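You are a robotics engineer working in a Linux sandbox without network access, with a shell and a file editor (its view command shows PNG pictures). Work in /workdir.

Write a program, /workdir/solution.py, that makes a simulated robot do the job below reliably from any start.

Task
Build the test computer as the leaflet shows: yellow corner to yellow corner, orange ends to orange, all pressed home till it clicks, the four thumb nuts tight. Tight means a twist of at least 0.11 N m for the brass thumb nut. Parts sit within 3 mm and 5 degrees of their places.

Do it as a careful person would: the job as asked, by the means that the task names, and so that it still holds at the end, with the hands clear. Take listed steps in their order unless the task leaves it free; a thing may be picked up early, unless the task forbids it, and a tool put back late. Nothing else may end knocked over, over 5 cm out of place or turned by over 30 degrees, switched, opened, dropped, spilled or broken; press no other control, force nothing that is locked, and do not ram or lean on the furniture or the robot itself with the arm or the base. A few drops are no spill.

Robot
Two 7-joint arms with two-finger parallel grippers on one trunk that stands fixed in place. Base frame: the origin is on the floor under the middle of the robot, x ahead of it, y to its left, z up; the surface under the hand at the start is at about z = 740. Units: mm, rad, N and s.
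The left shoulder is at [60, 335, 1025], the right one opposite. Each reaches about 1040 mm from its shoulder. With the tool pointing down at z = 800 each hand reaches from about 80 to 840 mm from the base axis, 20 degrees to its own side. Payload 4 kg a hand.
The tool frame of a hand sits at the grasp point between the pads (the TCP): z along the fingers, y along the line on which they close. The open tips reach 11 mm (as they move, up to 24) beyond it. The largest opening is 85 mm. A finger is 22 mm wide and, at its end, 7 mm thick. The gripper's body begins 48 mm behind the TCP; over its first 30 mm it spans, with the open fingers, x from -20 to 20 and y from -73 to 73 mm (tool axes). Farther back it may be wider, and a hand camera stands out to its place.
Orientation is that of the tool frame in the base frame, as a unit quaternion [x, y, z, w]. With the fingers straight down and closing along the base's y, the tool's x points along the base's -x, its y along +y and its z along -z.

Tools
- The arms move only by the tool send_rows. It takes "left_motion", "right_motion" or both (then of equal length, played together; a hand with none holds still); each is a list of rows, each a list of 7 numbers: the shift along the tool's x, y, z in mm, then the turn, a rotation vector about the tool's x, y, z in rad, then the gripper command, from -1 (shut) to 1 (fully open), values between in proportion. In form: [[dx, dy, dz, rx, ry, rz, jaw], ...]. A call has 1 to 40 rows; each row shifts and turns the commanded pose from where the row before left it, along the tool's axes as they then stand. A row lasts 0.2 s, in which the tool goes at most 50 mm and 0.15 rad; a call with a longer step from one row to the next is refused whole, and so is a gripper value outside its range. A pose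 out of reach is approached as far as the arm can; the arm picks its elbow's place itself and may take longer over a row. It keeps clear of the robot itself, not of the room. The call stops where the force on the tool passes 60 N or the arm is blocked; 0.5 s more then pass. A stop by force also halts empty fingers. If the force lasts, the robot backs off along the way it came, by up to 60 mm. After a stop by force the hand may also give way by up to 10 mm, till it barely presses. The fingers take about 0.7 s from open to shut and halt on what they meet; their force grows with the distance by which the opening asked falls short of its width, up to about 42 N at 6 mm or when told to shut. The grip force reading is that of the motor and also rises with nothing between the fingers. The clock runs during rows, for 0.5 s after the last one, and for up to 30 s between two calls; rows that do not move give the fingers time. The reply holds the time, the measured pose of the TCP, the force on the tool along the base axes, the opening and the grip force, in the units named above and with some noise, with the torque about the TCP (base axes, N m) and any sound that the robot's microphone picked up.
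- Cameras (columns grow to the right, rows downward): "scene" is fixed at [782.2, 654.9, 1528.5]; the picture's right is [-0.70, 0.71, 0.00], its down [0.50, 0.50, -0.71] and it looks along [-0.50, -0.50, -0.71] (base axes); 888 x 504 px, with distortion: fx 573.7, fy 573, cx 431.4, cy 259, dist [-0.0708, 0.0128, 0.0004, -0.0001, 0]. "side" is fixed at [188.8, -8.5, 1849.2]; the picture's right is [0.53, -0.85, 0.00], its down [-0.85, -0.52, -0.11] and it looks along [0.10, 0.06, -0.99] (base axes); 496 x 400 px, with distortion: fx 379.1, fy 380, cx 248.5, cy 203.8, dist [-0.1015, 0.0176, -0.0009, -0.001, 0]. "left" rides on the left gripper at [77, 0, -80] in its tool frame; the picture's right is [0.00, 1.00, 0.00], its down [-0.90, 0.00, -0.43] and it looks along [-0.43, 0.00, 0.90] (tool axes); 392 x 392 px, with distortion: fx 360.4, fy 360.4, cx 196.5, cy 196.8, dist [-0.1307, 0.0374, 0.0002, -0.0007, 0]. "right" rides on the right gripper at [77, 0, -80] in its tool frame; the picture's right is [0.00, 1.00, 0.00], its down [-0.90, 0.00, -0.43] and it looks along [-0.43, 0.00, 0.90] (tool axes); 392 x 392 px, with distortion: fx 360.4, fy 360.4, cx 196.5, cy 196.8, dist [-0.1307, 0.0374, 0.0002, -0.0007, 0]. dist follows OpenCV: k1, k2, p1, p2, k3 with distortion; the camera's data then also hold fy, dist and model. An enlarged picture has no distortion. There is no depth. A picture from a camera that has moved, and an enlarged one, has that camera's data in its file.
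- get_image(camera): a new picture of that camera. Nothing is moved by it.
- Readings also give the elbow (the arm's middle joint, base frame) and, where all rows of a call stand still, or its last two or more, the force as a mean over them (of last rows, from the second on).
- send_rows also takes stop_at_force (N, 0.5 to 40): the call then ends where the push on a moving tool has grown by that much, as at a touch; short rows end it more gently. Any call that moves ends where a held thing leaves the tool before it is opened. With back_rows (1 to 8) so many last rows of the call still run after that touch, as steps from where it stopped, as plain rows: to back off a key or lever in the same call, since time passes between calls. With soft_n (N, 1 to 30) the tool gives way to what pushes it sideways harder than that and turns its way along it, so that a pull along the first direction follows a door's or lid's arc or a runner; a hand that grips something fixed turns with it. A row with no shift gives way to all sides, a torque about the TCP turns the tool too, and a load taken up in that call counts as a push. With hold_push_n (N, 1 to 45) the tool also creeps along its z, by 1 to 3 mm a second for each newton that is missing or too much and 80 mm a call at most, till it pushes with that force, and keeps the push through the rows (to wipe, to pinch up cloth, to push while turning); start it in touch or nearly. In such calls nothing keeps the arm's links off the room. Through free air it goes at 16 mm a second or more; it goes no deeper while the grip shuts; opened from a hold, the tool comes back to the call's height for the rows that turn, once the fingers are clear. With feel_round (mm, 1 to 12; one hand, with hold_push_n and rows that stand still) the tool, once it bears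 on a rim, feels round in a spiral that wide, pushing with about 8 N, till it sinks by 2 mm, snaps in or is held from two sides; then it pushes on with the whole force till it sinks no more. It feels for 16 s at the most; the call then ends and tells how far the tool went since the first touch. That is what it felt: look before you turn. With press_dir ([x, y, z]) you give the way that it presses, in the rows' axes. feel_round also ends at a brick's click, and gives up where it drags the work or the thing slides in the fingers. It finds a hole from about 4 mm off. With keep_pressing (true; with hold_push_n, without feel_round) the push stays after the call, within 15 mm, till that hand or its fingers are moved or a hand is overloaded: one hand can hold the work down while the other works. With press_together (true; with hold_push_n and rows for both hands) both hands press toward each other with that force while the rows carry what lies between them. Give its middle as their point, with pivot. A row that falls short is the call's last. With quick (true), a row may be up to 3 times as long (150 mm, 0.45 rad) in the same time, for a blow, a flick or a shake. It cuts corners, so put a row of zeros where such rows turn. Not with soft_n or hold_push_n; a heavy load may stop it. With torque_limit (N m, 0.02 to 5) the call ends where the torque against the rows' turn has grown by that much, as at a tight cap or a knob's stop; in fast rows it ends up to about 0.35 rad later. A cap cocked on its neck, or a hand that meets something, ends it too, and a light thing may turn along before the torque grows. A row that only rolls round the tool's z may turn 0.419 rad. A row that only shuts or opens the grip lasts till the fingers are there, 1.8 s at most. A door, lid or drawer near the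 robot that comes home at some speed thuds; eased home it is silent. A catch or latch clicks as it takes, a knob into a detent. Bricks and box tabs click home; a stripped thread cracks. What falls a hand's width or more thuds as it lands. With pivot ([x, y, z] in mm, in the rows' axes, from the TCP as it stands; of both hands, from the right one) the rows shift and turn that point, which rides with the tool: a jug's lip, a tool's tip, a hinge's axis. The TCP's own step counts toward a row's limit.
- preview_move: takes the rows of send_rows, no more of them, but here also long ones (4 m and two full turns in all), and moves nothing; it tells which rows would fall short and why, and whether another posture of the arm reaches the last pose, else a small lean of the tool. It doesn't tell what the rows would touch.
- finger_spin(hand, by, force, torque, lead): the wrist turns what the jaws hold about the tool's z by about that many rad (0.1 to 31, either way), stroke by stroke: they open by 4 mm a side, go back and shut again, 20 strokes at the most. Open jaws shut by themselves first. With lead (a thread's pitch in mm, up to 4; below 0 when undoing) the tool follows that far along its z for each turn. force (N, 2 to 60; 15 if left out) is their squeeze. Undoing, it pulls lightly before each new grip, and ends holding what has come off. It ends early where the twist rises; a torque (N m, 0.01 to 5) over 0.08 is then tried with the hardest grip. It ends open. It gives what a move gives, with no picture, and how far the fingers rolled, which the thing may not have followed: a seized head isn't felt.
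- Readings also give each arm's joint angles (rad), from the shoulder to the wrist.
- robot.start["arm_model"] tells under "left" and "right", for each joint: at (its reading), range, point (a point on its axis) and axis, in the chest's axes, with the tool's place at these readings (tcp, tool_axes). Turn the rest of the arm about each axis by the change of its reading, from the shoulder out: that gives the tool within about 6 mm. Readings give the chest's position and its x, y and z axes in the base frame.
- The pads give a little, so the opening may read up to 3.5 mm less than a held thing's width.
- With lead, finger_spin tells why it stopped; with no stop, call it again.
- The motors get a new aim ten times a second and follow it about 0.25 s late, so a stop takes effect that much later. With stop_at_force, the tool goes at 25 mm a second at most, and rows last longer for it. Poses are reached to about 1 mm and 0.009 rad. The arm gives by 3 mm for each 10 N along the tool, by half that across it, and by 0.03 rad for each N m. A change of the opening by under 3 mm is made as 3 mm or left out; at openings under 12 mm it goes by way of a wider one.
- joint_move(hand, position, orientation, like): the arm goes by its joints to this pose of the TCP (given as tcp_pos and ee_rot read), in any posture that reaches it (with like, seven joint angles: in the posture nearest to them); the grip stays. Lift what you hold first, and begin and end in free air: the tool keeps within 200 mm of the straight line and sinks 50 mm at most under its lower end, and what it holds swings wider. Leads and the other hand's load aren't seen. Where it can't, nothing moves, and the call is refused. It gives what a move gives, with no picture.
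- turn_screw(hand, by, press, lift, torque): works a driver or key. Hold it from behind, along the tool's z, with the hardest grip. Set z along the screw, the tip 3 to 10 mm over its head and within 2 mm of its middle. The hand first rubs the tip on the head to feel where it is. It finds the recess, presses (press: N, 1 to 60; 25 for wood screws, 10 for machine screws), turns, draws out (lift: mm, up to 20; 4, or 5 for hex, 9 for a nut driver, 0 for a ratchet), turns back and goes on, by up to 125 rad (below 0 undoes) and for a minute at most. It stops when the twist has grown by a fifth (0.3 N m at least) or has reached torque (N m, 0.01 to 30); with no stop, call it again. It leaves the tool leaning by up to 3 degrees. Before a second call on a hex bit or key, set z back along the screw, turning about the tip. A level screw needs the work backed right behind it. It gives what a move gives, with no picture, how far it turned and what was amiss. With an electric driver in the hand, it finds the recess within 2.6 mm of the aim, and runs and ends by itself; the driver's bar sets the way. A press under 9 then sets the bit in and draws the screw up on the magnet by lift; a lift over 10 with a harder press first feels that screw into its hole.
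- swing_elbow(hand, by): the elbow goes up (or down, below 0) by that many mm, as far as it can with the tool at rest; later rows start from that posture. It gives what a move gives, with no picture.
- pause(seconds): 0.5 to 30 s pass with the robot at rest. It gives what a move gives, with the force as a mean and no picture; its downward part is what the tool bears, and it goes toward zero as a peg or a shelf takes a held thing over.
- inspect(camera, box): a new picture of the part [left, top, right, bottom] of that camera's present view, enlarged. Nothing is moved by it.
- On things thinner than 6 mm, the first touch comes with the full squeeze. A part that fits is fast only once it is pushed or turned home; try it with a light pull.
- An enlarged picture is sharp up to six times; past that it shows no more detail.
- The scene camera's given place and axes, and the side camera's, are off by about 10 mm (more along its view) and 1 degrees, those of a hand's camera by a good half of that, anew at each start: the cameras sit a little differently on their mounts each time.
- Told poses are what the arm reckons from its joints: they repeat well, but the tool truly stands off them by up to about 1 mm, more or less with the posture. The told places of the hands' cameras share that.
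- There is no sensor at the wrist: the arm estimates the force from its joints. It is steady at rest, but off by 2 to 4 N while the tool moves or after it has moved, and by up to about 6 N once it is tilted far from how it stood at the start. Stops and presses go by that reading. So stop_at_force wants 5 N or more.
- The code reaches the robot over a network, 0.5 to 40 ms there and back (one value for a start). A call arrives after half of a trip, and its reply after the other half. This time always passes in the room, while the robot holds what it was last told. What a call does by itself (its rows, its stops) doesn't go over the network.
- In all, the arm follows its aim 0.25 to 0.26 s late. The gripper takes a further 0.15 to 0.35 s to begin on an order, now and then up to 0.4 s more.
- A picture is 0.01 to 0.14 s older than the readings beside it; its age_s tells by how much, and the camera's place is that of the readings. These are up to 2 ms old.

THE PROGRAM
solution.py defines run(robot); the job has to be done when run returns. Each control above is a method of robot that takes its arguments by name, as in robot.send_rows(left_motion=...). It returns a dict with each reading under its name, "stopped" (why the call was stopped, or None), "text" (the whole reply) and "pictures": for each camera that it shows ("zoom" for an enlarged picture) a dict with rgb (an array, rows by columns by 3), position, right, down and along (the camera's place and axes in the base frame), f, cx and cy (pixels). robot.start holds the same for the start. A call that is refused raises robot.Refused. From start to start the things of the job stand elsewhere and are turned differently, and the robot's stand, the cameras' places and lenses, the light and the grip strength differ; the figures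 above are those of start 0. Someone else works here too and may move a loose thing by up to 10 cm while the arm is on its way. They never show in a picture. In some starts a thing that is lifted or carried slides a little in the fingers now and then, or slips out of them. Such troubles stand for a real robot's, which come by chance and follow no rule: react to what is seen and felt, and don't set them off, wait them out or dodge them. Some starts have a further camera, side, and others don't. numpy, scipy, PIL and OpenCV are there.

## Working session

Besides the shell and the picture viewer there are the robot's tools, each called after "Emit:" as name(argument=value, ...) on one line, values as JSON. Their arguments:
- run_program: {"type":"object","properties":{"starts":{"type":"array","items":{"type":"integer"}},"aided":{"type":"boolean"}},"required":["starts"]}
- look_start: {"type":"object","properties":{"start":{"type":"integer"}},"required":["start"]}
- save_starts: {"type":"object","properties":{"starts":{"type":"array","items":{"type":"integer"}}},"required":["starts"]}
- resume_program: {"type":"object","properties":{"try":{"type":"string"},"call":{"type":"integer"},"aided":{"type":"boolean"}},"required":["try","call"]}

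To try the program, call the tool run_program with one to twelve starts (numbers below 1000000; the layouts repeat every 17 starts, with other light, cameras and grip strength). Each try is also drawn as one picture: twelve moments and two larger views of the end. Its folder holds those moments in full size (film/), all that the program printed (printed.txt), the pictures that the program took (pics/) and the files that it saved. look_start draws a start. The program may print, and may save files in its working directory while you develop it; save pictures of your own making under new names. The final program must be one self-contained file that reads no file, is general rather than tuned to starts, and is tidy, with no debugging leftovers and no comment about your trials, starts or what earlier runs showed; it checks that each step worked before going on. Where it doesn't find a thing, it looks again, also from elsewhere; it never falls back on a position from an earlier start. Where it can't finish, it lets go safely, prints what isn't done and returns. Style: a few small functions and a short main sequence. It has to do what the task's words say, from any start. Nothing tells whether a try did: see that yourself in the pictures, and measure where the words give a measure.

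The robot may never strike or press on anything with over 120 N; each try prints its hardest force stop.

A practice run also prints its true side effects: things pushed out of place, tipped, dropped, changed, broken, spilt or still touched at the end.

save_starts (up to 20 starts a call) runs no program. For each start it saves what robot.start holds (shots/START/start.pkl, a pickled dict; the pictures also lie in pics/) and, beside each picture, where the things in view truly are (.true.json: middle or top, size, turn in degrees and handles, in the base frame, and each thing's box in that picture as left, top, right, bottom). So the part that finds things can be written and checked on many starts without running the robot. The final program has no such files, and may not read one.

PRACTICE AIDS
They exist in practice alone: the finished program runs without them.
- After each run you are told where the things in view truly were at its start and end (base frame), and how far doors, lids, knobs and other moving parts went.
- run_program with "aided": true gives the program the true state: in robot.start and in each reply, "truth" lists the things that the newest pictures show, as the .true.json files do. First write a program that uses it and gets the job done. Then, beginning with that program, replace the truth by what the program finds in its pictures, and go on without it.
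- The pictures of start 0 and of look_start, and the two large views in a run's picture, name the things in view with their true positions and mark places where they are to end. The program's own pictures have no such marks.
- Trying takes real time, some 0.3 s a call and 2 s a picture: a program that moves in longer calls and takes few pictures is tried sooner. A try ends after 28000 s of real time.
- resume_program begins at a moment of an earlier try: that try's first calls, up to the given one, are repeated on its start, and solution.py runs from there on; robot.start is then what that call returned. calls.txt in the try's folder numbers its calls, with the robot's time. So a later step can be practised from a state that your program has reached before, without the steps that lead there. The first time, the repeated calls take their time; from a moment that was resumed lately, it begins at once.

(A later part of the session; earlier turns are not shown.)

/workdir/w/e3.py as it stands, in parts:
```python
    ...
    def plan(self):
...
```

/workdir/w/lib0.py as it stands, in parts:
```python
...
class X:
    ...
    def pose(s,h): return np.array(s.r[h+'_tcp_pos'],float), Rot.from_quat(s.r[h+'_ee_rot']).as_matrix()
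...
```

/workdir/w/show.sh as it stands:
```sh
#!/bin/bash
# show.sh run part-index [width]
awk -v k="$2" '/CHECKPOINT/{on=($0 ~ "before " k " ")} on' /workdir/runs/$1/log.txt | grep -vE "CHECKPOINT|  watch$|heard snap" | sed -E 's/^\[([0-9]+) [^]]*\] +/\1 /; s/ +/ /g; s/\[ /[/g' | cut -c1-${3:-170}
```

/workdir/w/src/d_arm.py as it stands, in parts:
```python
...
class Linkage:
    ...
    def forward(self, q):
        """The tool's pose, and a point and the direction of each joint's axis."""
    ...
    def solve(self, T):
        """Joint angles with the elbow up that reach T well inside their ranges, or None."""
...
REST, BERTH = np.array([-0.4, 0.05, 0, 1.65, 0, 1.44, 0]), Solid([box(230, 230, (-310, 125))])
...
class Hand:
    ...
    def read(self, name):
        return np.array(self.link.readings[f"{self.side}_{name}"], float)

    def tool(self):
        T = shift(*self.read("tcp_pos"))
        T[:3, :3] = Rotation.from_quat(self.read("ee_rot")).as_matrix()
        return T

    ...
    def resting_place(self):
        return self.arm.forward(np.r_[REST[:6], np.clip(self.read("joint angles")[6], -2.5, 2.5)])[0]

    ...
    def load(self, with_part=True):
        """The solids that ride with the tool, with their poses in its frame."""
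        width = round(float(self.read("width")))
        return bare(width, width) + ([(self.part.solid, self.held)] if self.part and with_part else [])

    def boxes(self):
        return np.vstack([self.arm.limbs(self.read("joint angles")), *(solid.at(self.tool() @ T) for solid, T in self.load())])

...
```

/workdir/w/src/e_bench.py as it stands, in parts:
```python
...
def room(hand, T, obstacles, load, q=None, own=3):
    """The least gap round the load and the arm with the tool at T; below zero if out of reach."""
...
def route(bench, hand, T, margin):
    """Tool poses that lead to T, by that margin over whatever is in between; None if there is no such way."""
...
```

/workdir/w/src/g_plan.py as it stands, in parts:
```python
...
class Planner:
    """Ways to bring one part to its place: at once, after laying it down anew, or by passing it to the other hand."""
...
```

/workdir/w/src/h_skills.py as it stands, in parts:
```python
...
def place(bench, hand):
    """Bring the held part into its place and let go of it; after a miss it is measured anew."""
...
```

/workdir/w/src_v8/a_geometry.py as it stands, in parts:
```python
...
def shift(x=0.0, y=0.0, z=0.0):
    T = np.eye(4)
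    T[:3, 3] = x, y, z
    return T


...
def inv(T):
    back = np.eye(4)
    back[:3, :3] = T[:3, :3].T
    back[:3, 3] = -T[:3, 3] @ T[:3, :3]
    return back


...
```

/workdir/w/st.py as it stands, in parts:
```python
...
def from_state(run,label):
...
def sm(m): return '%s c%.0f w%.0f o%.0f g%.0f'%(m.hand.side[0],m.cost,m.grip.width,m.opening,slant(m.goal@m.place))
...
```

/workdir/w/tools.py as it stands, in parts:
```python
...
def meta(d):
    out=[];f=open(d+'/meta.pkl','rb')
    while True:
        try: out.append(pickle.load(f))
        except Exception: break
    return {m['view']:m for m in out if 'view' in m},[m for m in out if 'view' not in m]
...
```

```bash
cd /workdir; for r in runs/030_start*; do echo == ${r##*start}; grep -E -A12 "DRAG" $r/log.txt | grep -E "DRAG|feel drag|recognise|TROUBLE" | sed -E 's/^\[([0-9]+) [^]]*\] +/\1 /; s/ +/ /g; s/\[ /[/g; s/ module//; s/mid .*//; s/DETOUR//' | cut -c1-130; done | head -150
```

```text
== 122
371 plan thumb nut [52.7 42.1 0.8] tilt 1  slant 0 DRAG left [-27.3 42.1 0.8] tilt 1
378 feel drag 6 True short by [-0.4 -0.1 5.6] F [-0.9 -1.2 0.7]
379 feel drag 18 False short by [-0.8 0.2 0.1] F [0.7 -0.8 -0.5]
396 recognise thumb nut None 0 [-27. 42.] 3 views 0.14 L 1 [-37.9 23.5 11. ] tilt 114 
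409 recognise thumb nut None 526 [109. 41.] 3 views 0.09 L 1 [89.5 53.4 17.6] tilt 110 
419 recognise thumb nut None 359 [49. 44.] 3 views 0.66 L 1 [49.4 42.5 0.5] tilt 1 
672 plan wireless [19.4 -49.6 6.1] tilt 77  slant 0 DRAG left [24.6 -79.2 6.1] tilt 77
678 feel drag 6 False short by [0.2 0.2 1.9] F [0.3 0.3 4.3]
679 feel drag 18 False short by [-0.5 -0.2 -0.4] F [1.1 2.5 6.9]
697 recognise wireless None 0 [34. -74.] 3 views 0.73 L 1 [15.5 -64.1 8. ] tilt 83 
729 recognise wireless None 0 [18. 264.] 3 views 0.58 L 1 [12.5 273.1 -23.6] tilt 90 
865 plan security [-42.1 -15.5 13. ] tilt 86  slant 0 DRAG left [-72.1 -15.5 13. ] tilt 86
872 feel drag 6 True short by [-0.2 0.1 5.8] F [1.6 -0.2 0.3]
873 feel drag 18 False short by [0.2 -0.7 0.1] F [1. 0. -0.4]
891 recognise security None 539 [-58. -26.] 3 views 0.47 L 1 [-57.1 -11.8 3.3] tilt 77 
1089 plan boot stick [-5.3 4.3 13.4] tilt 100  slant 0 DRAG left [3.4 -45. 13.4] tilt 100
1096 feel drag 6 False short by [0.3 0.1 2.6] F [0.5 0.6 3.5]
1097 feel drag 18 True short by [-6.6 35.8 1.7] F [1.9 -0.3 1.7]
1113 recognise boot stick None 0 [4. -29.] 3 views 0.24 L 1 [18.4 -5.2 6.1] tilt 71 
1125 recognise boot stick None 1051 [-4. 27.] 3 views 0.76 L 1 [-4.3 1.3 14.3] tilt 101 
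== 124
317 plan thumb nut [-19.9 142.2 -19.8] tilt 90  slant 0 DRAG left [5.1 185.5 -19.8] tilt 90
324 feel drag 6 True short by [0.4 -0.7 3.5] F [2.3 -1.8 0. ]
325 feel drag 18 False short by [0.7 -0.5 -0.7] F [0.3 -0.9 0.5]
342 recognise thumb nut None 0 [5. 180.] 3 views 0.06 L 1 [1.8 190.4 -5.7] tilt 133 
355 recognise thumb nut None 270 [-5. 127.] 3 views 0.08 L 1 [-1.000e-01 1.108e+02 2.310e+01] tilt 124 
368 recognise thumb nut gold 187 [-6. 143.] 3 views 0.6 L 1 [-15. 145.8 -19.9] tilt 90 
494 plan wireless [-33.9 62.3 11.2] tilt 90  slant 0 DRAG left [-83.9 62.3 11.2] tilt 90
501 feel drag 6 True short by [-0.2 -0.2 6.7] F [1.1 -0.3 1.5]
502 feel drag 18 False short by [1. -0.5 -0.1] F [0.2 0.2 0.4]
518 recognise wireless None 0 [-73. 62.] 3 views 0.3 L 1 [-57.4 66.8 -1.9] tilt 48 
535 recognise wireless None 1384 [-19. 64.] 3 views 0.67 L 1 [-35.4 62.2 11.2] tilt 90 
636 plan security [49.7 33.3 7.3] tilt 89  slant 20 DRAG left [9.7 -35.9 7.3] tilt 89
645 feel drag 6 False short by [-0.2 0.3 4.1] F [-0.3 0.1 6.3]
646 feel drag 18 True short by [36.7 63.2 0.2] F [1.5 -0.4 2.7]
660 recognise security None 0 [12. -46.] 3 views 0.11 L 1 [4.2 -38.4 17.2] tilt 79 
674 recognise security None 529 [51. 15.] 3 views 0.54 L 1 [45.8 28.6 7. ] tilt 89 
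824 plan beeper [-94.1 -33.7 5.2] tilt 89  slant 20 DRAG left [-99.3 -63.2 5.2] tilt 89
830 feel drag 6 True short by [-0.2 -0. 4. ] F [2.3 -1. 3.3]
831 feel drag 18 False short by [0.8 -0.9 2.2] F [5.6 -1.3 5.9]
846 recognise beeper None 0 [-90. -58.] 3 views 0.18 L 1 [-84.9 -59.2 18.2] tilt 144 
860 recognise beeper None 370 [-86. -45.] 3 views 0.47 L 1 [-100.4 -45.2 5.4] tilt 89 
1023 plan boot stick [39.5 43.7 13.5] tilt 91  slant 20 DRAG left [34.3 14.1 13.5] tilt 91
1030 feel drag 6 True short by [0.2 -0. 6.8] F [2.7 -0.4 3.9]
1031 feel drag 18 False short by [-1. 0. -0.1] F [0. -0.8 3.5]
1045 recognise boot stick None 0 [35. -2.] 3 views 0.44 L 1 [40.5 -14.9 13.4] tilt 90 
== 126
349 plan thumb nut [-62.1 39.9 7.9] tilt 90  slant 0 DRAG left [-76.1 -38.9 7.9] tilt 90
356 feel drag 6 True short by [0.4 0. 5. ] F [-0.1 -2.1 0.9]
357 feel drag 18 False short by [0.7 0.4 0.2] F [-0.5 -1.5 2.6]
373 recognise thumb nut None 0 [-82. -38.] 3 views 0.62 L 1 [-87.2 -30. -1.7] tilt 155 
373 TROUBLE plan no way was found to get hold of the thumb nut
392 recognise thumb nut None 435 [-69. 42.] 3 views 0.57 L 1 [-62. 40. 7.7] tilt 90 
== 128
305 plan thumb nut [-29.6 58.4 7.7] tilt 0  slant 0 DRAG left [20.4 58.3 7.7] tilt 0
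313 feel drag 6 True short by [0. -0.1 5.3] F [-0.6 -0.8 1.2]
314 feel drag 18 False short by [-0.9 0.9 -0.4] F [0. 1. 1.4]
329 recognise thumb nut None 0 [20. 58.] 3 views 0.12 L 1 [29.9 60.5 12.7] tilt 90 
342 recognise thumb nut None 301 [-33. 64.] 3 views 0.69 L 1 [-29.4 58.4 7.9] tilt 1 
444 plan wireless [-41.4 12.6 10.4] tilt 100  slant 0 DRAG left [-27.3 7.5 10.4] tilt 100
452 feel drag 6 True short by [0.4 -0.3 6.4] F [-0.2 -0.8 2.6]
453 feel drag 18 False short by [-1. 0.8 0.4] F [-1.5 0.6 2. ]
469 recognise wireless None 0 [-38. 11.] 3 views 0.68 L 1 [-41.1 12.3 10.4] tilt 100 
667 plan beeper [-130.1 193.6 -21.7] tilt 89  slant 0 DRAG left [-145.2 167.7 -21.7] tilt 89
678 feel drag 6 True short by [0.3 0.4 4.6] F [-0.7 0.3 0.2]
679 feel drag 18 False short by [-0.3 -0.5 -0.2] F [0.1 1.2 0.5]
695 recognise beeper None 0 [-144. 157.] 3 views 0.16 L 1 [-130.3 163.6 -5. ] tilt 149 
713 recognise beeper black 93 [-129. 179.] 3 views 0.65 L 1 [-130.3 193.9 -21.9] tilt 89 
797 plan boot stick [17.9 6.3 11.5] tilt 93  slant 0 DRAG right [-5. 25.6 11.5] tilt 93
803 feel drag 6 True short by [0.2 0.6 4.1] F [2. -0.6 1.6]
804 feel drag 18 False short by [-0.8 -1. -0.6] F [0.7 -0.8 0. ]
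819 recognise boot stick None 0 [-21. 28.] 3 views 0.77 L 1 [18.1 5.8 11. ] tilt 93 
852 recognise boot stick None 0 [20. 268.] 3 views 0.81 L 1 [19.8 283.5 -22.1] tilt 90 
== 132
291 plan thumb nut [28.2 74.2 7.5] tilt 1  slant 0 DRAG left [-51.8 74.1 7.5] tilt 1
299 feel drag 6 True short by [0.7 0. 6. ] F [0. 0.1 3. ]
300 feel drag 18 False short by [-1.2 0.2 -0.2] F [0.3 0.2 0.9]
316 recognise thumb nut None 0 [-52. 74.] 3 views 0.14 L 1 [-65.1 84.1 11.2] tilt 90 
333 recognise thumb nut None 369 [16. 74.] 3 views 0.65 L 1 [23.7 73.6 11.2] tilt 56 
434 plan wireless [50.6 37.6 15.5] tilt 91  slant 0 DRAG left [-29.4 37.5 15.5] tilt 91
442 feel drag 6 True short by [-0.1 -0.3 6.1] F [0.3 0. 3. ]
443 feel drag 18 False short by [-1.3 -0.3 -0.2] F [1.5 0.6 2.5]
459 recognise wireless None 0 [-18. 39.] 3 views 0.26 L 1 [-34.4 41.8 33.9] tilt 125 
475 recognise wireless None 648 [73. 40.] 3 views 0.52 L 1 [71.4 39.4 -3.2] tilt 1 
1170 plan security [-9.6 28.1 6.7] tilt 90  slant 0 DRAG left [-14.8 -1.5 6.7] tilt 90
1177 feel drag 6 True short by [-0.3 -0.1 4.5] F [-0.2 0.1 5. ]
1178 feel drag 18 False short by [0.4 0.1 -0.2] F [-0.7 1.8 3.9]
1195 recognise security None 0 [-25. -2.] 3 views 0.31 L 1 [-21.5 8. 12.5] tilt 116 
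1210 recognise security None 518 [-25. 23.] 3 views 0.46 L 1 [-10.1 23.8 4.9] tilt 82 
1227 TROUBLE send the security has left the fingers
1438 plan beeper [26.1 -21.5 3.5] tilt 78  slant 20 DRAG right [49.1 -40.8 3.5] tilt 78
1444 feel drag 6 False short by [-0.9 1.3 2.4] F [-1.6 2.4 4.3]
1445 feel drag 18 False short by [-0.4 -0.2 -2.5] F [-0.6 0.7 2.1]
1459 recognise beeper None 0 [40. -36.] 3 views 0.11 L 1 [43.8 -29.1 23. ] tilt 119 
1474 recognise beeper None 341 [17. -18.] 3 views 0.35 L 1 [28.7 -22.1 2.9] tilt 75 
1474 plan beeper [28.7 -22.1 2.9] tilt 75  slant 0 DRAG left [14.6 -17. 2.9] tilt 75
1481 feel drag 6 True short by [-0.2 0.5 3.8] F [0.3 -0.5 2.5]
1482 feel drag 18 False short by [-0. -0.3 0.1] F [1.5 -0.7 3. ]
1497 recognise beeper None 0 [5. -13.] 3 views 0.34 L 1 [28.1 -21.9 6.4] tilt 91 
1512 recognise beeper None 356 [16. -17.] 3 views 0.35 L 1 [28. -21.7 6.2] tilt 89 
1714 plan boot stick [147.7 4.7 -8.7] tilt 90  slant 0 DRAG left [133.9 -74.1 -8.7] tilt 90
1723 feel drag 6 True short by [0.6 0.2 5.7] F [0.9 -0.5 3.3]
1724 feel drag 18 False short by [-0.2 0.2 0.2] F [1.2 0.5 1.8]
== 134
309 plan thumb nut [-67.5 55.5 7.2] tilt 1  slant 0 DRAG left [12.5 55.6 7.2] tilt 1
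318 feel drag 6 True short by [-0.1 -0.6 5. ] F [0.5 1.2 2.6]
319 feel drag 18 False short by [0.8 0.1 -0.1] F [-0.8 1.4 0.9]
334 recognise thumb nut None 0 [12. 55.] 3 views 0.12 L 1 [-2.8 64.3 8.3] tilt 47 
350 recognise thumb nut None 228 [-71. 60.] 3 views 0.68 L 1 [-66.5 55.4 7.4] tilt 1 
459 plan wireless [-38.7 -25.7 11.4] tilt 95  slant 0 DRAG left [41.3 -25.7 11.4] tilt 95
466 feel drag 6 False short by [0.6 0. 2.3] F [0. 2.4 5.8]
467 feel drag 18 False short by [0.5 0.7 -2.4] F [-1.7 1.3 1.3]
483 recognise wireless None 0 [30. -25.] 3 views 0.18 L 1 [13.6 -14.7 34.2] tilt 157 
496 recognise wireless None 1241 [-53. -25.] 3 views 0.69 L 1 [-35.8 -26.3 11.8] tilt 95 
598 plan security [-30.8 60.2 10.7] tilt 91  slant 0 DRAG left [49.2 60.2 10.7] tilt 91
607 feel drag 6 True short by [-0.4 -0.2 5.2] F [-1.2 1.6 1.9]
608 feel drag 18 False short by [1.6 0.2 0.1] F [-2. 0.9 0.6]
625 recognise security None 0 [39. 60.] 3 views 0.12 L 1 [45. 70. 23.5] tilt 134 
642 recognise security None 636 [-48. 61.] 3 views 0.49 L 1 [-29.7 60. 10.8] tilt 91 
820 plan beeper [24.5 42.7 5.7] tilt 90  slant 0 DRAG left [-55.5 42.7 5.7] tilt 90
828 feel drag 6 True short by [0.6 -0.9 3.4] F [-0.6 0.3 2.6]
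829 feel drag 18 False short by [-2. -0.3 -0.2] F [0. 0.9 1. ]
846 recognise beeper None 0 [-63. 35.] 3 views 0.87 L 1 [-56.9 18.3 -4. ] tilt 96 
846 TROUBLE plan no way was found to get hold of the beeper
861 recognise beeper None 0 [-57. 29.] 3 views 0.8 L 1 [-59.9 28. -1.1] tilt 105 
861 TROUBLE plan no way was found to get hold of the beeper
877 recognise beeper None 0 [-50. 28.] 3 views 0.28 L 1 [-36.6 13.8 3.3] tilt 136 
892 recognise beeper None 363 [7. 36.] 3 views 0.51 L 1 [13.9 49.7 5.7] tilt 89 
979 plan boot stick [150. 86.3 -22.2] tilt 73  slant 0 DRAG left [175. 43. -22.2] tilt 73
986 feel drag 6 False short by [0.6 -0.7 2.6] F [0.5 2.2 6.1]
987 feel drag 18 False short by [-0.8 1.1 -3.5] F [-1. 1.2 1.5]
1002 recognise boot stick None 0 [168. 29.] 3 views 0.84 L 1 [154.2 81.7 -17.1] tilt 90 
1032 recognise boot stick None 0 [-20. 266.] 3 views 0.66 L 1 [-21.8 283.1 -19. ] tilt 90 
```

```bash
cd /workdir; w/show.sh 030_start122 7 150 | sed 's/ module//' | head -42; echo; w/show.sh 030_start124 10 150 | tail -n +12 | head -50
```

```text
453 plan wireless [-169.8 -333.3 -28.4] tilt 89 ready slant 22 right cost 7.5 w 33 open 47/45 slant at goal 12 left cost 10.2 w 30 open 44/44 s
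456 refit grasp WIRELESS moved [-1.2 0.3 0. ] [0.2 1.1 -0. ] score 0.61
462 grasped wireless width 33.1 of 33.4
469 refit check_hold WIRELESS moved [-1.1 -0. -0. ] [-0.1 0.1 -0.2] score 0.55
474 TROUBLE travel the other arm is in the way
479 side check 3 views 0.53 [0.3 -0. -1.7] [0. 0.9 0.1]
480 narrow route left False approach grasp
480 TROUBLE travel no free way for the left arm
480 put_away wireless
486 feel set_down 7 True short by [0.6 -0.2 3. ] F [-0.4 -1.8 1.3]
486 release wireless [-169.1 -333.5 -26.4] tilt 89 F [-0.4 -1.8 1.3] w 33.1
502 recognise wireless None 0 [-169. -345.] 3 views 0.64 L 1 [-169.8 -333.6 -28.3] tilt 89 mid [228.2 -233.1 749.6]
502 plan wireless [-169.8 -333.6 -28.3] tilt 89 ready slant 22 right cost 8.6 w 33 open 47/45 slant at goal 12 left cost 10.1 w 30 open 44/44 s
505 refit grasp WIRELESS moved [-0.9 0.2 -0. ] [0.4 0.8 0.2] score 0.6
511 grasped wireless width 33.1 of 33.4
518 refit check_hold WIRELESS moved [-0.4 0. 0. ] [-0.2 -1.1 0. ] score 0.62
523 TROUBLE travel the other arm is in the way
527 side check 3 views 0.53 [-0.2 0. 0.5] [0.3 -0.1 0.3]
528 narrow route left False approach grasp
528 TROUBLE travel no free way for the left arm
528 put_away wireless
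534 feel set_down 7 True short by [-0.4 -0. 2.1] F [0.2 -1.2 3.2]
534 release wireless [-170.1 -333.6 -27.2] tilt 89 F [0.2 -1.2 3.2] w 33.1
550 recognise wireless None 0 [-170. -345.] 3 views 0.62 L 1 [-170.5 -333.3 -28.3] tilt 88 mid [227.8 -232.8 749.8]
550 plan wireless [-170.5 -333.3 -28.3] tilt 88 ready slant 23 right cost 10.4 w 33 open 47/45 slant at goal 12 left cost 10.1 w 30 open 44/44 
554 refit grasp WIRELESS moved [-0.8 0. -0. ] [0.4 0.8 0.2] score 0.61
560 grasped wireless width 33.1 of 33.4
567 refit check_hold WIRELESS moved [-1.1 -0. -0. ] [-0.2 -0.1 -0. ] score 0.53
572 TROUBLE travel the other arm is in the way
572 narrow route left True take_post visit
576 side check 3 views 0.54 [0.1 0. -1.1] [0.1 0.9 0.3]
577 narrow route left False approach grasp
577 TROUBLE travel no free way for the left arm
577 put_away wireless
582 feel set_down 7 True short by [0.4 -0. 8. ] F [-0.7 -0.9 1.1]
582 release wireless [-169.9 -333.4 -21.3] tilt 88 F [-0.7 -0.9 1.1] w 33.1
592 changes 449 592 []
606 recognise wireless gold 102 [-170. -336.] 3 views 0.63 L 1 [-170.8 -333.5 -28.3] tilt 88 mid [227.3 -233. 749.7]
606 plan wireless [-170.8 -333.5 -28.3] tilt 88 ready slant 24 right cost 11.7 w 33 open 47/45 slant at goal 12 left cost 10.2 w 30 open 44/44 
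609 refit grasp WIRELESS moved [-1.1 0.3 0. ] [0.4 0.8 0.2] score 0.61
615 grasped wireless width 33.6 of 33.4
622 refit check_hold WIRELESS moved [-0.8 -0. 0. ] [0.2 0.3 -0.1] score 0.58

1045 plan boot stick [40.5 -14.9 13.4] tilt 90 ready slant 50 left cost 13.2 w 8 open 22/22 slant at goal 40
1051 refit grasp BOOT_STICK moved [-0.4 0.3 0. ] [-0.5 0.9 0.1] score 0.62
1057 grasped boot stick width 8.2 of 7.5
1064 refit check_hold BOOT_STICK moved [1.8 -0. 0. ] [-0.2 0.5 0.5] score 0.34
1069 survey check_hold got 1 of 2
1069 side check 2 views 0.43 [1.1 0. 2. ] [-0.4 -0.6 -0.1]
1070 refit aim BOARD moved [-0.1 -0.5 0.9] [0.2 0.2 0.1] score 0.61
1081 insert feel:[-0.4 -0.2 -0.5] 19:[-0.3 -0.7 -0.6] F4 30:[-0.2 -1. -0.7] F4
1081 spots True
1081 release boot stick [-84.6 18.3 0.7] tilt 0 F [2.8 -1. 4.4] w 8.2
1084 placed, clicks 0
1091 confirm boot stick [0.2 -0.3 -0.1 -0.1 0.5 -0.5] 0.52
1097 feel press 30 True short by [2.8 1. 23.4] F [1.9 1.6 1.5]
1101 feel press 40 True short by [3.2 1.3 28.4] F [2.5 0.7 2.5]
1102 TROUBLE press the boot stick did not click
1115 recognise boot stick None 0 [-84. 19.] 3 views 0.68 L 1 [-84.3 19.1 -0.3] tilt 0 mid [313.8 -13.5 801.6]
1115 plan boot stick [-84.3 19.1 -0.3] tilt 0 ready slant 10 left cost 4.2 w 8 open 22/22 slant at goal 10
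1118 refit grasp BOOT_STICK moved [-0.2 -0.3 0. ] [0.2 0.2 -0.6] score 0.56
1124 grasped boot stick width 8.2 of 7.5
1130 refit check_hold BOOT_STICK moved [-0.6 -0. -0. ] [-0.2 0.2 0.3] score 0.42
1131 refit aim BOARD moved [-0.3 -0.9 0. ] [0. 0. -0.1] score 0.73
1139 insert feel:[0.2 -0.3 -0. ] 19:[0.5 -0.4 -0. ] F5 30:[1. -1.1 -0.2] F4
1139 spots True
1139 release boot stick [-83. 18.4 -0.1] tilt 1 F [2.9 -0.4 4.4] w 8.2
1142 placed, clicks 0
1151 confirm boot stick [1. -0.4 -0. 0.4 0.5 -0.4] 0.63
1157 feel press 30 True short by [3.8 0.8 24.6] F [2.2 1.2 3.1]
1161 feel press 40 True short by [2.9 1. 29.4] F [2.6 1.9 1.9]
1162 TROUBLE press the boot stick did not click
1175 recognise boot stick None 0 [-83. 19.] 3 views 0.69 L 1 [-83.3 19.5 56.8] tilt 180 mid [314.9 -13.2 812. ]
1175 plan boot stick [-83.3 19.5 56.8] tilt 180 DETOUR slant 30 left cost 9.6 w 8 open 22/22 slant at goal 60
1178 refit grasp BOOT_STICK moved [-0.4 0. 0. ] [0.4 -0.3 0.1] score 0.5
1184 grasped boot stick width 8.2 of 7.5
1189 feel set_down 7 False short by [0.1 -0.7 1.9] F [-1.4 -3.4 4. ]
1189 release boot stick [100.2 235.9 -18.6] tilt 90 F [-1.4 -3.4 4. ] w 8.2
1208 recognise boot stick None 0 [100. 252.] 3 views 0.64 L 1 [100.4 235.6 -19.3] tilt 90 mid [498.4 226.3 759.3]
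1208 plan boot stick [100.4 235.6 -19.3] tilt 90 ready slant 40 left cost 16.5 w 8 open 22/22 slant at goal 50
1211 refit grasp BOOT_STICK moved [-0.6 -0.2 0. ] [0.5 0.9 0.1] score 0.66
1217 grasped boot stick width 8.2 of 7.5
1225 refit check_hold BOOT_STICK moved [-0. -0.1 0. ] [-0.1 0.1 0.3] score 0.49
1226 refit aim BOARD moved [-0.1 -0.2 0.7] [0.2 0.2 0. ] score 0.57
1234 insert feel:[0.2 -0.5 7.4] 19:[0.2 -0.8 3.4] F6 30:[0.5 -1.3 -0.6] F4*
1234 spots True
1234 release boot stick [-84. 18.5 0.5] tilt 0 F [2.1 -2.4 4.2] w 8.2
1237 placed, clicks 1
1238 END MB 271
```

```bash
cd /workdir; w/show.sh 030_start132 7 140 | sed 's/ module//' | tail -n +14 | grep -vE "refit aim|watch" | head -90
```

```text
442 feel drag 6 True short by [-0.1 -0.3 6.1] F [0.3 0. 3. ]
443 feel drag 18 False short by [-1.3 -0.3 -0.2] F [1.5 0.6 2.5]
459 recognise wireless None 0 [-18. 39.] 3 views 0.26 L 1 [-34.4 41.8 33.9] tilt 125 mid [373.2 69.5 802. ]
465 changes 363 465 [(648, 73.0, 40.0), (20, -76.0, -149.0), (6, -71.0, -154.0)]
475 recognise wireless None 648 [73. 40.] 3 views 0.52 L 1 [71.4 39.4 -3.2] tilt 1 mid [470. 57.1 791.1]
475 plan wireless [71.4 39.4 -3.2] tilt 1 ready slant 1 left cost 4.1 w 8 open 22/22 slant at goal 0
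478 refit grasp WIRELESS moved [-0.8 -0.3 0. ] [-0.2 0. -0. ] score 0.48
484 grasped wireless width 9.2 of 8.3
490 refit check_hold WIRELESS moved [0.7 0. -0. ] [0.8 2. 0.2] score 0.38
501 insert feel:[0.3 0.7 2.2] 19:[-0. 0.4 2.2] F6 23:[-0.2 0.6 2.2] F6
501 spots True
501 release wireless [39.9 -61.5 2.5] tilt 0 F [0.5 -0.2 5.7] w 8.8
504 placed, clicks 0
510 confirm wireless [-1. -1.1 0. 0.1 0.6 0.8] 0.45
517 feel press 30 True short by [1.9 0.2 17.8] F [0.9 -0.3 2.8]
521 feel press 40 True short by [0.3 0.3 23. ] F [0.1 0.5 2.9]
522 TROUBLE press the wireless did not click
537 recognise wireless None 0 [39. -63.] 3 views 0.46 L 1 [28.1 -61.2 3.8] tilt 20 mid [432.2 -44.4 797.1]
537 plan wireless [28.1 -61.2 3.8] tilt 20 ready slant 20 right cost 4.3 w 8 open 22/22 slant at goal 0
540 refit grasp WIRELESS moved [-0.1 0.6 -0. ] [-0.1 0.1 0.2] score 0.4
546 grasped wireless width 8.8 of 8.3
552 refit check_hold WIRELESS moved [0.4 -0.1 -0. ] [-0.5 0.5 -0.2] score 0.49
563 insert feel:[-0.4 -0. 3.8] 19:[-0.2 -0. 3.7] F6 23:[-0.2 -0. 3.7] F4
574 insert feel:[0.2 0.3 3.9] 19:[0.3 0.3 3.9] F4 23:[0.4 0.4 3.9] F4
585 insert feel:[-0.2 -0.4 3.7] 19:[0.1 -0.3 3.7] F5 23:[0.2 -0.2 3.7] F5
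596 insert feel:[-0.2 -0.1 3.8] 19:[-0.1 -0. 3.8] F4 23:[-0.2 -0. 3.8] F5
607 insert feel:[0.4 -0. 3.8] 19:[0.6 -0.1 3.8] F5 23:[0.7 -0. 3.8] F5
609 spots False
613 refit check_hold WIRELESS moved [-0.2 -0.1 -0. ] [0.1 0.6 -0.2] score 0.44
617 survey check_hold got 1 of 2
617 side check 2 views 0.42 [0.1 -0. -2.5] [-0. 12.1 -0.1]
621 refit check_hold WIRELESS moved [0.2 -0. -0. ] [-0. 0.5 -0. ] score 0.51
630 insert feel:[0.6 -0.7 4.1] 19:[0.7 -0.7 4.1] F5 23:[0.8 -0.6 4.1] F3
641 insert feel:[0.7 -0.5 4.2] 19:[0.8 -0.4 4.1] F5 23:[1.1 -0. 3.6] F3
652 insert feel:[0.3 -0. 3.6] 19:[0.4 0.1 3.5] F4 23:[0.5 0.1 3.5] F4
663 insert feel:[0.7 -0. 3.7] 19:[0.3 -0.2 3.4] F5 23:[0.3 -0.2 3.4] F3
674 insert feel:[0.8 -0. 3.5] 19:[0.8 0.2 3.5] F5 23:[0.9 0.2 3.5] F3
685 insert feel:[0.4 -0.3 3.5] 19:[0.4 -0.2 3.5] F4 23:[0.5 -0.6 3.5] F4
696 insert feel:[0.4 0.2 3.5] 19:[0.5 0.2 3.5] F4 23:[0.6 0.3 3.5] F4
707 insert feel:[0. -0.1 3.3] 19:[0.2 0.1 3.3] F3 23:[0.3 0.2 3.3] F4
718 insert feel:[0. 0.1 3.4] 19:[0.1 0.2 3.4] F4 23:[0.2 0.3 3.4] F4
720 spots False
724 refit check_hold WIRELESS moved [0.7 -0. 0. ] [0.1 0.6 -0.1] score 0.52
728 survey check_hold got 1 of 2
728 side check 2 views 0.46 [-1.2 -0. -0. ] [-0.2 0.3 -0.5]
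732 refit check_hold WIRELESS moved [0.8 0.1 -0. ] [0.2 1.9 0.3] score 0.48
743 insert feel:[0.6 0.4 3.6] 19:[0.7 0.5 3.5] F4 23:[0.8 0.6 3.3] F4
754 insert feel:[0. -0.3 3.4] 19:[-0.3 -0.3 3.3] F4 23:[-0.4 -0.3 3.3] F4
765 insert feel:[0.3 -0.6 3.1] 19:[0. -0.6 3.1] F4 23:[-0.4 -0.7 3.2] F3
776 insert feel:[0.1 0.3 3.3] 19:[0.2 0.4 3.3] F4 23:[0.3 0.5 3.2] F4
787 insert feel:[0.2 -0.2 3.2] 19:[0.4 -0.3 3.3] F5 23:[0.4 -0.3 3.3] F5
798 insert feel:[0.3 -0.2 3.1] 19:[0.4 -0.2 3.1] F4 23:[0.5 -0.1 3. ] F4
809 insert feel:[-0.1 -0. 3.1] 19:[0. 0.1 3.1] F5 23:[0.1 0.2 3.1] F4
820 insert feel:[0.2 0.2 3.3] 19:[0.3 0.3 3.2] F4 23:[0.3 0.3 3.2] F4
831 insert feel:[-0.6 0.4 3.3] 19:[-0.6 0.5 3.3] F4 23:[-0.5 0.6 3.2] F4
833 spots False
834 TROUBLE place the wireless does not go into its place
834 put_away wireless
836 feel set_down 7 False short by [0.3 0.7 -0.1] F [1.3 0.6 0.9]
836 release wireless [28.3 -60.4 2.8] tilt 20 F [1.3 0.6 0.9] w 9.2
852 recognise wireless None 0 [32. -61.] 3 views 0.68 L 1 [46. -39.1 11.6] tilt 91 mid [444.2 -38.4 789. ]
852 plan wireless [46. -39.1 11.6] tilt 91 DETOUR slant 26 left cost 11.9 w 33 open 42/47 slant at goal 40
856 refit grasp WIRELESS moved [-0.1 0.2 -0. ] [0.3 0.5 0.3] score 0.51
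862 grasped wireless width 33.5 of 33.4
867 feel set_down 7 True short by [0.2 0.2 3. ] F [-1.1 1.6 4.5]
867 release wireless [40.2 276.9 -10.8] tilt 90 F [-1.1 1.6 4.5] w 33.5
884 recognise wireless None 0 [40. 266.] 3 views 0.48 L 1 [40.8 276.3 -12.8] tilt 90 mid [439.7 277. 764.9]
884 plan wireless [40.8 276.3 -12.8] tilt 90 ready slant 50 left cost 12.2 w 8 open 22/22 slant at goal 40
887 refit grasp WIRELESS moved [-0.2 -0. 0. ] [0.7 -0. -0.5] score 0.62
893 grasped wireless width 8.8 of 8.3
899 refit check_hold WIRELESS moved [1.7 0.2 -0. ] [-0.3 -1.1 -0.8] score 0.53
903 survey check_hold got 1 of 2
903 side check 2 views 0.48 [1.5 0.2 1. ] [0.4 -1.1 -0.8]
912 insert feel:[0.6 0.2 6. ] 19:[0.8 0.1 5.9] F5
920 insert feel:[0. -0. 6.3] 19:[0.2 -0.1 6.3] F4
928 insert feel:[0.3 -0.4 6. ] 19:[0.4 -0.6 6.1] F4
936 insert feel:[0.3 0.8 5.8] 19:[0.4 0.7 5.7] F5
944 insert feel:[0. -0.3 5.5] 19:[0. -0.5 5.4] F5
946 spots False
950 refit check_hold WIRELESS moved [0.3 0.1 -0. ] [-0.4 -0.5 -0.1] score 0.52
954 survey check_hold got 1 of 2
954 side check 2 views 0.52 [1.4 -0. -0.3] [-0. 0.7 -0.3]
958 refit check_hold WIRELESS moved [-1.1 0. -0. ] [-0.2 -0.5 -0.1] score 0.51
969 insert feel:[-0.2 -0.5 6.4] 19:[0.1 -0.5 6.3] F5 23:[0.2 -0.6 6.3] F6
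980 insert feel:[0.1 0.6 6.8] 19:[0.1 0.4 6.8] F3 23:[0.3 0.2 6.7] F6
991 insert feel:[-0.1 -0.3 6.1] 19:[0. -0.6 6.1] F4 23:[0.2 -0.7 6. ] F6
1002 insert feel:[0. 0.1 6.3] 19:[0.2 -0.2 6.3] F5 23:[0.2 -0.1 6.4] F4
1013 insert feel:[0.4 -0.7 6.2] 19:[0.3 -0.6 6.1] F5 23:[0.2 -1. 6. ] F4
1024 insert feel:[0.6 0.5 6.8] 19:[0.6 0.3 6.8] F4 23:[0.7 0.2 6.8] F4
1035 insert feel:[-0.8 -0.3 6.6] 19:[-0.6 -0.4 6.5] F5 23:[-0.6 -0.5 6.5] F4
```

```bash
cd /workdir; w/show.sh 030_start132 7 140 | sed 's/ module//' | awk '$1>1035' | head -30;  w/show.sh 029_start132 7 140 | sed 's/ module//' | tail -n 16; grep -h "mount" runs/030_start132/log.txt; python3 w/t35.py 030 2>&1 | tail -20; cat w/t35.py
```

```text
1046 insert feel:[0.6 -0.5 6. ] 19:[0.4 -0.4 5.4] F6 23:[0.5 -0.4 5.3] F5
1057 insert feel:[-0.5 0.1 6.5] 19:[-0.5 -0.2 6.5] F5 23:[-0.4 -0.3 6.5] F5
1059 spots False
1063 refit check_hold WIRELESS moved [0.4 0.1 -0. ] [-0. -0.6 0.1] score 0.57
1067 survey check_hold got 1 of 2
1067 side check 2 views 0.56 [0.3 -0. 0.8] [-0. 0.5 0.2]
1071 refit check_hold WIRELESS moved [-0.9 0. -0. ] [-0.1 -1.1 -0.1] score 0.51
1072 refit aim BOARD moved [0.3 -0.7 1.3] [0.1 0. -0. ] score 0.62
1082 insert feel:[-0.5 -0.1 6.5] 19:[-0.5 -0.1 6.3] F4 23:[-0.5 0.1 5.9] F6
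1093 insert feel:[-0.8 -0.2 6.1] 19:[-0.9 0. 6.2] F5 23:[-0.8 0.6 5.5] F4
1103 insert feel:[-0.3 0. 6.2] 19:[-0.3 -0.4 6.2] F6 23:[-0.3 -0.4 6.2] F3
1114 insert feel:[0.2 -0.4 6.2] 19:[0.2 -0.5 6.2] F4 23:[0.3 -0.6 6.2] F4
1125 insert feel:[0.4 -0.2 5.9] 19:[0.2 -0.5 2.8] F5 23:[0.4 -0.7 0.6] F5*
1125 spots True
1125 release wireless [41. -61.3 2.1] tilt 0 F [-0.7 -0.7 4.8] w 8.8
1128 placed, clicks 1
644 feel <genexpr> 9 False short by [0.5 -0.2 0. ] F [-0.6 0.4 2. ]
645 feel <genexpr> 9 False short by [0.3 1. 0.1] F [0.1 -0.1 2.2]
646 grasped wireless width 9.2 of 8.3
646 release wireless [34.9 -31.1 91.8] tilt 57 F [1.5 0.3 0.8] w 30.0
655 refit check_hold WIRELESS moved [2. -0.1 -0. ] [-0.6 0.7 0.3] score 0.41
659 survey check_hold got 1 of 2
659 side check 2 views 0.5 [1.5 -0. 2.1] [-0.1 -0.5 0.2]
660 refit aim BOARD moved [0.1 0.1 0.1] [-0. -0.1 -0.2] score 0.58
669 insert feel:[-0. -0. 6.7] 19:[0.2 0.1 6.5] F18 5:[0.2 -0. 6.6] F5
677 insert feel:[-0.1 -0.2 6.7] 19:[0.1 -0.2 6.6] F18 5:[-0. -0.4 6.7] F5
685 insert feel:[-0.6 0.2 6.8] 19:[-0.5 0.3 6.7] F18 5:[-0.5 0.1 6.8] F6
693 insert feel:[1.1 0.1 6.8] 19:[1.1 0.2 6.4] F19 5:[1. 0.1 6.4] F5
703 insert feel:[-0. -1. 6.3] 19:[-0.2 -0.8 3.6] F16 23:[-0.1 -0.9 0.6] F22* 5:[-0.1 -0.9 0.8] F4
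703 spots True
703 release wireless [40. -62. 1.3] tilt 0 F [0.4 0.7 4.1] w 8.8
706 placed, clicks 1
[3 2 c2] mount left [-5.4 -6.6 -5.2 -0.3 -0.1 -0.1] 0.58
[6 4 c2] mount right [-0.1  1.4  4.7  0.2 -0.2  0. ] 0.53
Traceback (most recent call last):
  File "/workdir/w/t35.py", line 9, in <module>
    if '  plan' in l: m=re.findall(r'(left|right) cost \S+ w (\d+) open \S+ slant at goal (\d+)',l)[-1]; side=m[0][0]+m[2]
                        ~~~~~~~~~~~~~~~~~~~~~~~~~~~~~~~~~~~~~~~~~~~~~~~~~~~~~~~~~~~~~~~~~~~~~~~~~~~^^^^
IndexError: list index out of range
import re,glob,sys,numpy as np,collections
SP=1.6*np.array([(0,0),(1,0),(0,-1),(-1,0),(0,1),(1,-1),(-1,-1),(-1,1),(1,1)])
R=collections.defaultdict(list)
for f in sorted(glob.glob('/workdir/runs/%s_start*/log.txt'%sys.argv[1])):
    n=0;side='';
    for l in open(f):
        if 'CHECKPOINT' in l: part=' '.join(l.split('before ')[1].split(' call')[0].split()[:2])
        if 'refit aim' in l or 'check_hold' in l: n=0
        if '  plan' in l: m=re.findall(r'(left|right) cost \S+ w (\d+) open \S+ slant at goal (\d+)',l)[-1]; side=m[0][0]+m[2]
        if ' insert ' in l:
            if 'insert True' in l:
                v=np.array([float(x) for x in re.findall(r'\[([^]]*)\]',l)[-1].split()])
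                R[part].append('%s#%d(%.1f,%.1f)%s'%(side,n,*(SP[n%9]+v[:2]),'' if '*' in l else '!'))
            n+=1
for k,v in R.items(): print(k,*v)
```

```bash
cd /workdir; cat > w/t35.py <<'E'
import re,glob,sys,numpy as np,collections
SP=1.6*np.array([(0,0),(1,0),(0,-1),(-1,0),(0,1),(1,-1),(-1,-1),(-1,1),(1,1)])
R=collections.defaultdict(list)
for f in sorted(g for p in sys.argv[1].split(',') for g in glob.glob('/workdir/runs/%s_start*/log.txt'%p)):
    n=0;side='';tot=0
    for l in open(f):
        if 'CHECKPOINT' in l: part=' '.join(l.split('before ')[1].split(' call')[0].split()[:2]); tot=0
        if 'refit aim' in l or 'check_hold' in l: n=0
        if '  plan' in l and 'DRAG' not in l: m=re.findall(r'(left|right) cost \S+ w (\d+) open \S+ slant at goal (\d+)',l)[-1]; side=m[0][0]+m[2]+'w'+m[1]; tot=0
        if ' insert ' in l:
            if '*' in l:
                v=np.array([float(x) for x in re.findall(r'\[([^]]*)\]',l)[-1].split()])
                R[part].append((side,tot,*(SP[n%9]+v[:2]),f.split('start')[1][:3]))
            n+=1;tot+=1
for k,v in R.items():
    a=np.array([x[2:4] for x in v]); print(k,'n',len(v),'first',sum(x[1]==0 for x in v),'mean',a.mean(0).round(2),'sd',a.std(0).round(2), *(['%s#%d(%.1f,%.1f)'%x[:4] for x in v] if any(s in k for s in sys.argv[2:]) else []))
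E
python3 w/t35.py 029,030 wire secu beep boot video
```

```text
6 chipset n 7 first 6 mean [0.1  0.04] sd [0.21 0.69]
7 wireless n 12 first 7 mean [0.16 0.42] sd [0.33 0.61] l0w30#0(1.0,0.3) r0w8#0(0.0,0.4) l40w8#4(0.1,1.2) r20w8#0(0.3,0.7) l0w8#4(-0.1,0.7) r40w8#2(0.1,-1.0) l40w8#4(0.2,1.3) l50w8#0(0.1,-0.2) r0w8#0(0.1,0.5) r0w8#0(0.2,0.2) l40w8#18(0.4,0.9) r40w8#0(-0.5,0.0)
8 security n 12 first 9 mean [-0.1   0.13] sd [0.38 0.42] r0w6#0(-0.3,0.6) r10w15#5(0.2,0.6) r10w6#2(0.1,-0.2) r0w6#0(0.1,0.6) l0w6#0(-0.3,-0.5) r10w6#0(0.0,0.1) r10w15#0(0.3,0.0) l30w15#0(0.1,-0.3) r30w15#0(0.1,0.3) r0w6#0(-0.2,0.7) l30w15#3(-1.2,-0.5) r40w15#0(-0.1,0.2)
9 beeper n 10 first 8 mean [ 0.15 -0.56] sd [0.22 0.81] l50w12#0(0.3,-0.2) r30w12#2(0.3,-0.4) l30w12#5(-0.2,-0.3) l40w12#0(0.6,-2.9) l50w12#0(-0.1,-0.2) l0w12#0(0.1,-0.3) l0w12#0(0.0,0.1) l60w12#0(0.2,-0.7) l40w12#0(0.2,-0.1) l50w12#0(0.1,-0.6)
11 memory n 5 first 5 mean [ 0.64 -0.14] sd [0.36 0.55]
12 memory n 5 first 4 mean [0.6 1.7] sd [0.14 0.47]
13 tower n 5 first 5 mean [ 0.14 -0.14] sd [0.33 0.68]
14 cooler n 5 first 5 mean [ 0.   -0.18] sd [0.19 0.38]
15 video n 5 first 3 mean [0.72 0.12] sd [0.34 0.44] r0w17#5(0.7,0.6) r0w17#0(1.3,0.7) r0w17#0(0.8,-0.3) r0w17#0(0.5,-0.2) r0w17#7(0.3,-0.2)
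10 boot n 8 first 7 mean [ 0.36 -0.2 ] sd [0.42 0.54] r10w8#1(0.6,0.1) r20w8#0(-0.3,0.1) r0w8#0(0.3,-0.9) r10w8#0(0.1,-0.1) l40w16#0(0.8,0.1) l50w8#0(0.5,-1.3) r40w16#0(1.0,0.1) r40w8#0(-0.1,0.3)
5 socket n 1 first 1 mean [0.2 0.4] sd [0. 0.]
```

```bash
cd /workdir; cat >> w/st.py <<'E'
def at_call(b,run,call):
    for l in open('/workdir/runs/%s/raw.txt'%run):
        m=re.match(r'\[(\d+) \S+ \w+ ([lr]) .*? w (\S+) \S+ q (\[[^]]*\])',l)
        if m and int(m[1])<=call:
            h=b.hands[m[2]=='r']; q=np.array(eval(m[4])); T=h.arm.forward(q)[0]; R=b.link.readings
            R[h.side+'_joint angles'],R[h.side+'_tcp_pos'],R[h.side+'_ee_rot'],R[h.side+'_width']=q,T[:3,3],Rotation.from_matrix(T[:3,:3]).as_quat(),float(m[3])
    return b
E
cat > w/t43.py <<'E'
exec(open('/workdir/w/st.py').read())
run='030_start122'; b=at_call(from_state(run,7),run,453); p=b.parts[7]
V,M=meta('/workdir/runs/'+run); p.pose=next(m for m in M if m.get('label')=='456_grasp_WIRELESS')['T']
moves,ready=Planner(b,p).plan(); print([sm(m) for m in moves]); first,second=moves
at_call(b,run,480); giver,hand=first.hand,second.hand
p.pose=next(m for m in M if m.get('label')=='479_side_WIRELESS')['T']; giver.part,giver.held=p,inv(giver.tool())@p.pose
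T=p.pose@second.place@shift(z=-50); b.link.readings['left_width']=44
print('from',hand.tool()[:3,3],hand.tool()[:3,2],'to',T[:3,3],T[:3,2],'giver',giver.tool()[:3,3],giver.tool()[:3,2])
print(hand.read('joint angles'),hand.arm.solve(T))
print('direct',[bool(route(b,hand,T,m)) for m in (20,6)],'room',room(hand,T,giver.boxes(),hand.load(),own=0),room(hand,hand.tool(),giver.boxes(),hand.load(),own=0))
for back in (40,80,120): print(back,[bool(route(b,hand,T@shift(z=-back),m)) for m in (20,6)])
print('rest',[bool(route(b,hand,hand.resting_place(),m)) for m in (20,6)])
R=b.link.readings; q=np.r_[REST[:6],np.clip(hand.read('joint angles')[6],-2.5,2.5)]; P=hand.arm.forward(q)[0]
R['left_joint angles'],R['left_tcp_pos'],R['left_ee_rot']=q,P[:3,3],Rotation.from_matrix(P[:3,:3]).as_quat()
print('from rest',[bool(route(b,hand,T,m)) for m in (20,6)])
for back in (40,80,120): print(back,[bool(route(b,hand,T@shift(z=-back),m)) for m in (20,6)])
E
python3 w/t43.py
```

```text
['r c6 w33 o47 g21', 'l c10 w30 o44 g0']
from [ 340.61    0.51 1039.62] [ 0.25 -0.   -0.97] to [411.02  75.89 886.66] [ 0.09 -0.99 -0.12] giver [437.06  -1.01 895.36] [-0.18  0.1  -0.98]
[ 0.36  0.32 -0.86  1.66  0.51  1.22  1.79] [-0.16  1.04  0.    2.21 -1.52  1.44  2.2 ]
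direct [False, False] room 11.855104127082711 1.3422697263365535
40 [True, True]
80 [True, True]
120 [True, True]
rest [True, True]
from rest [True, True]
40 [True, True]
80 [True, True]
120 [True, True]
```

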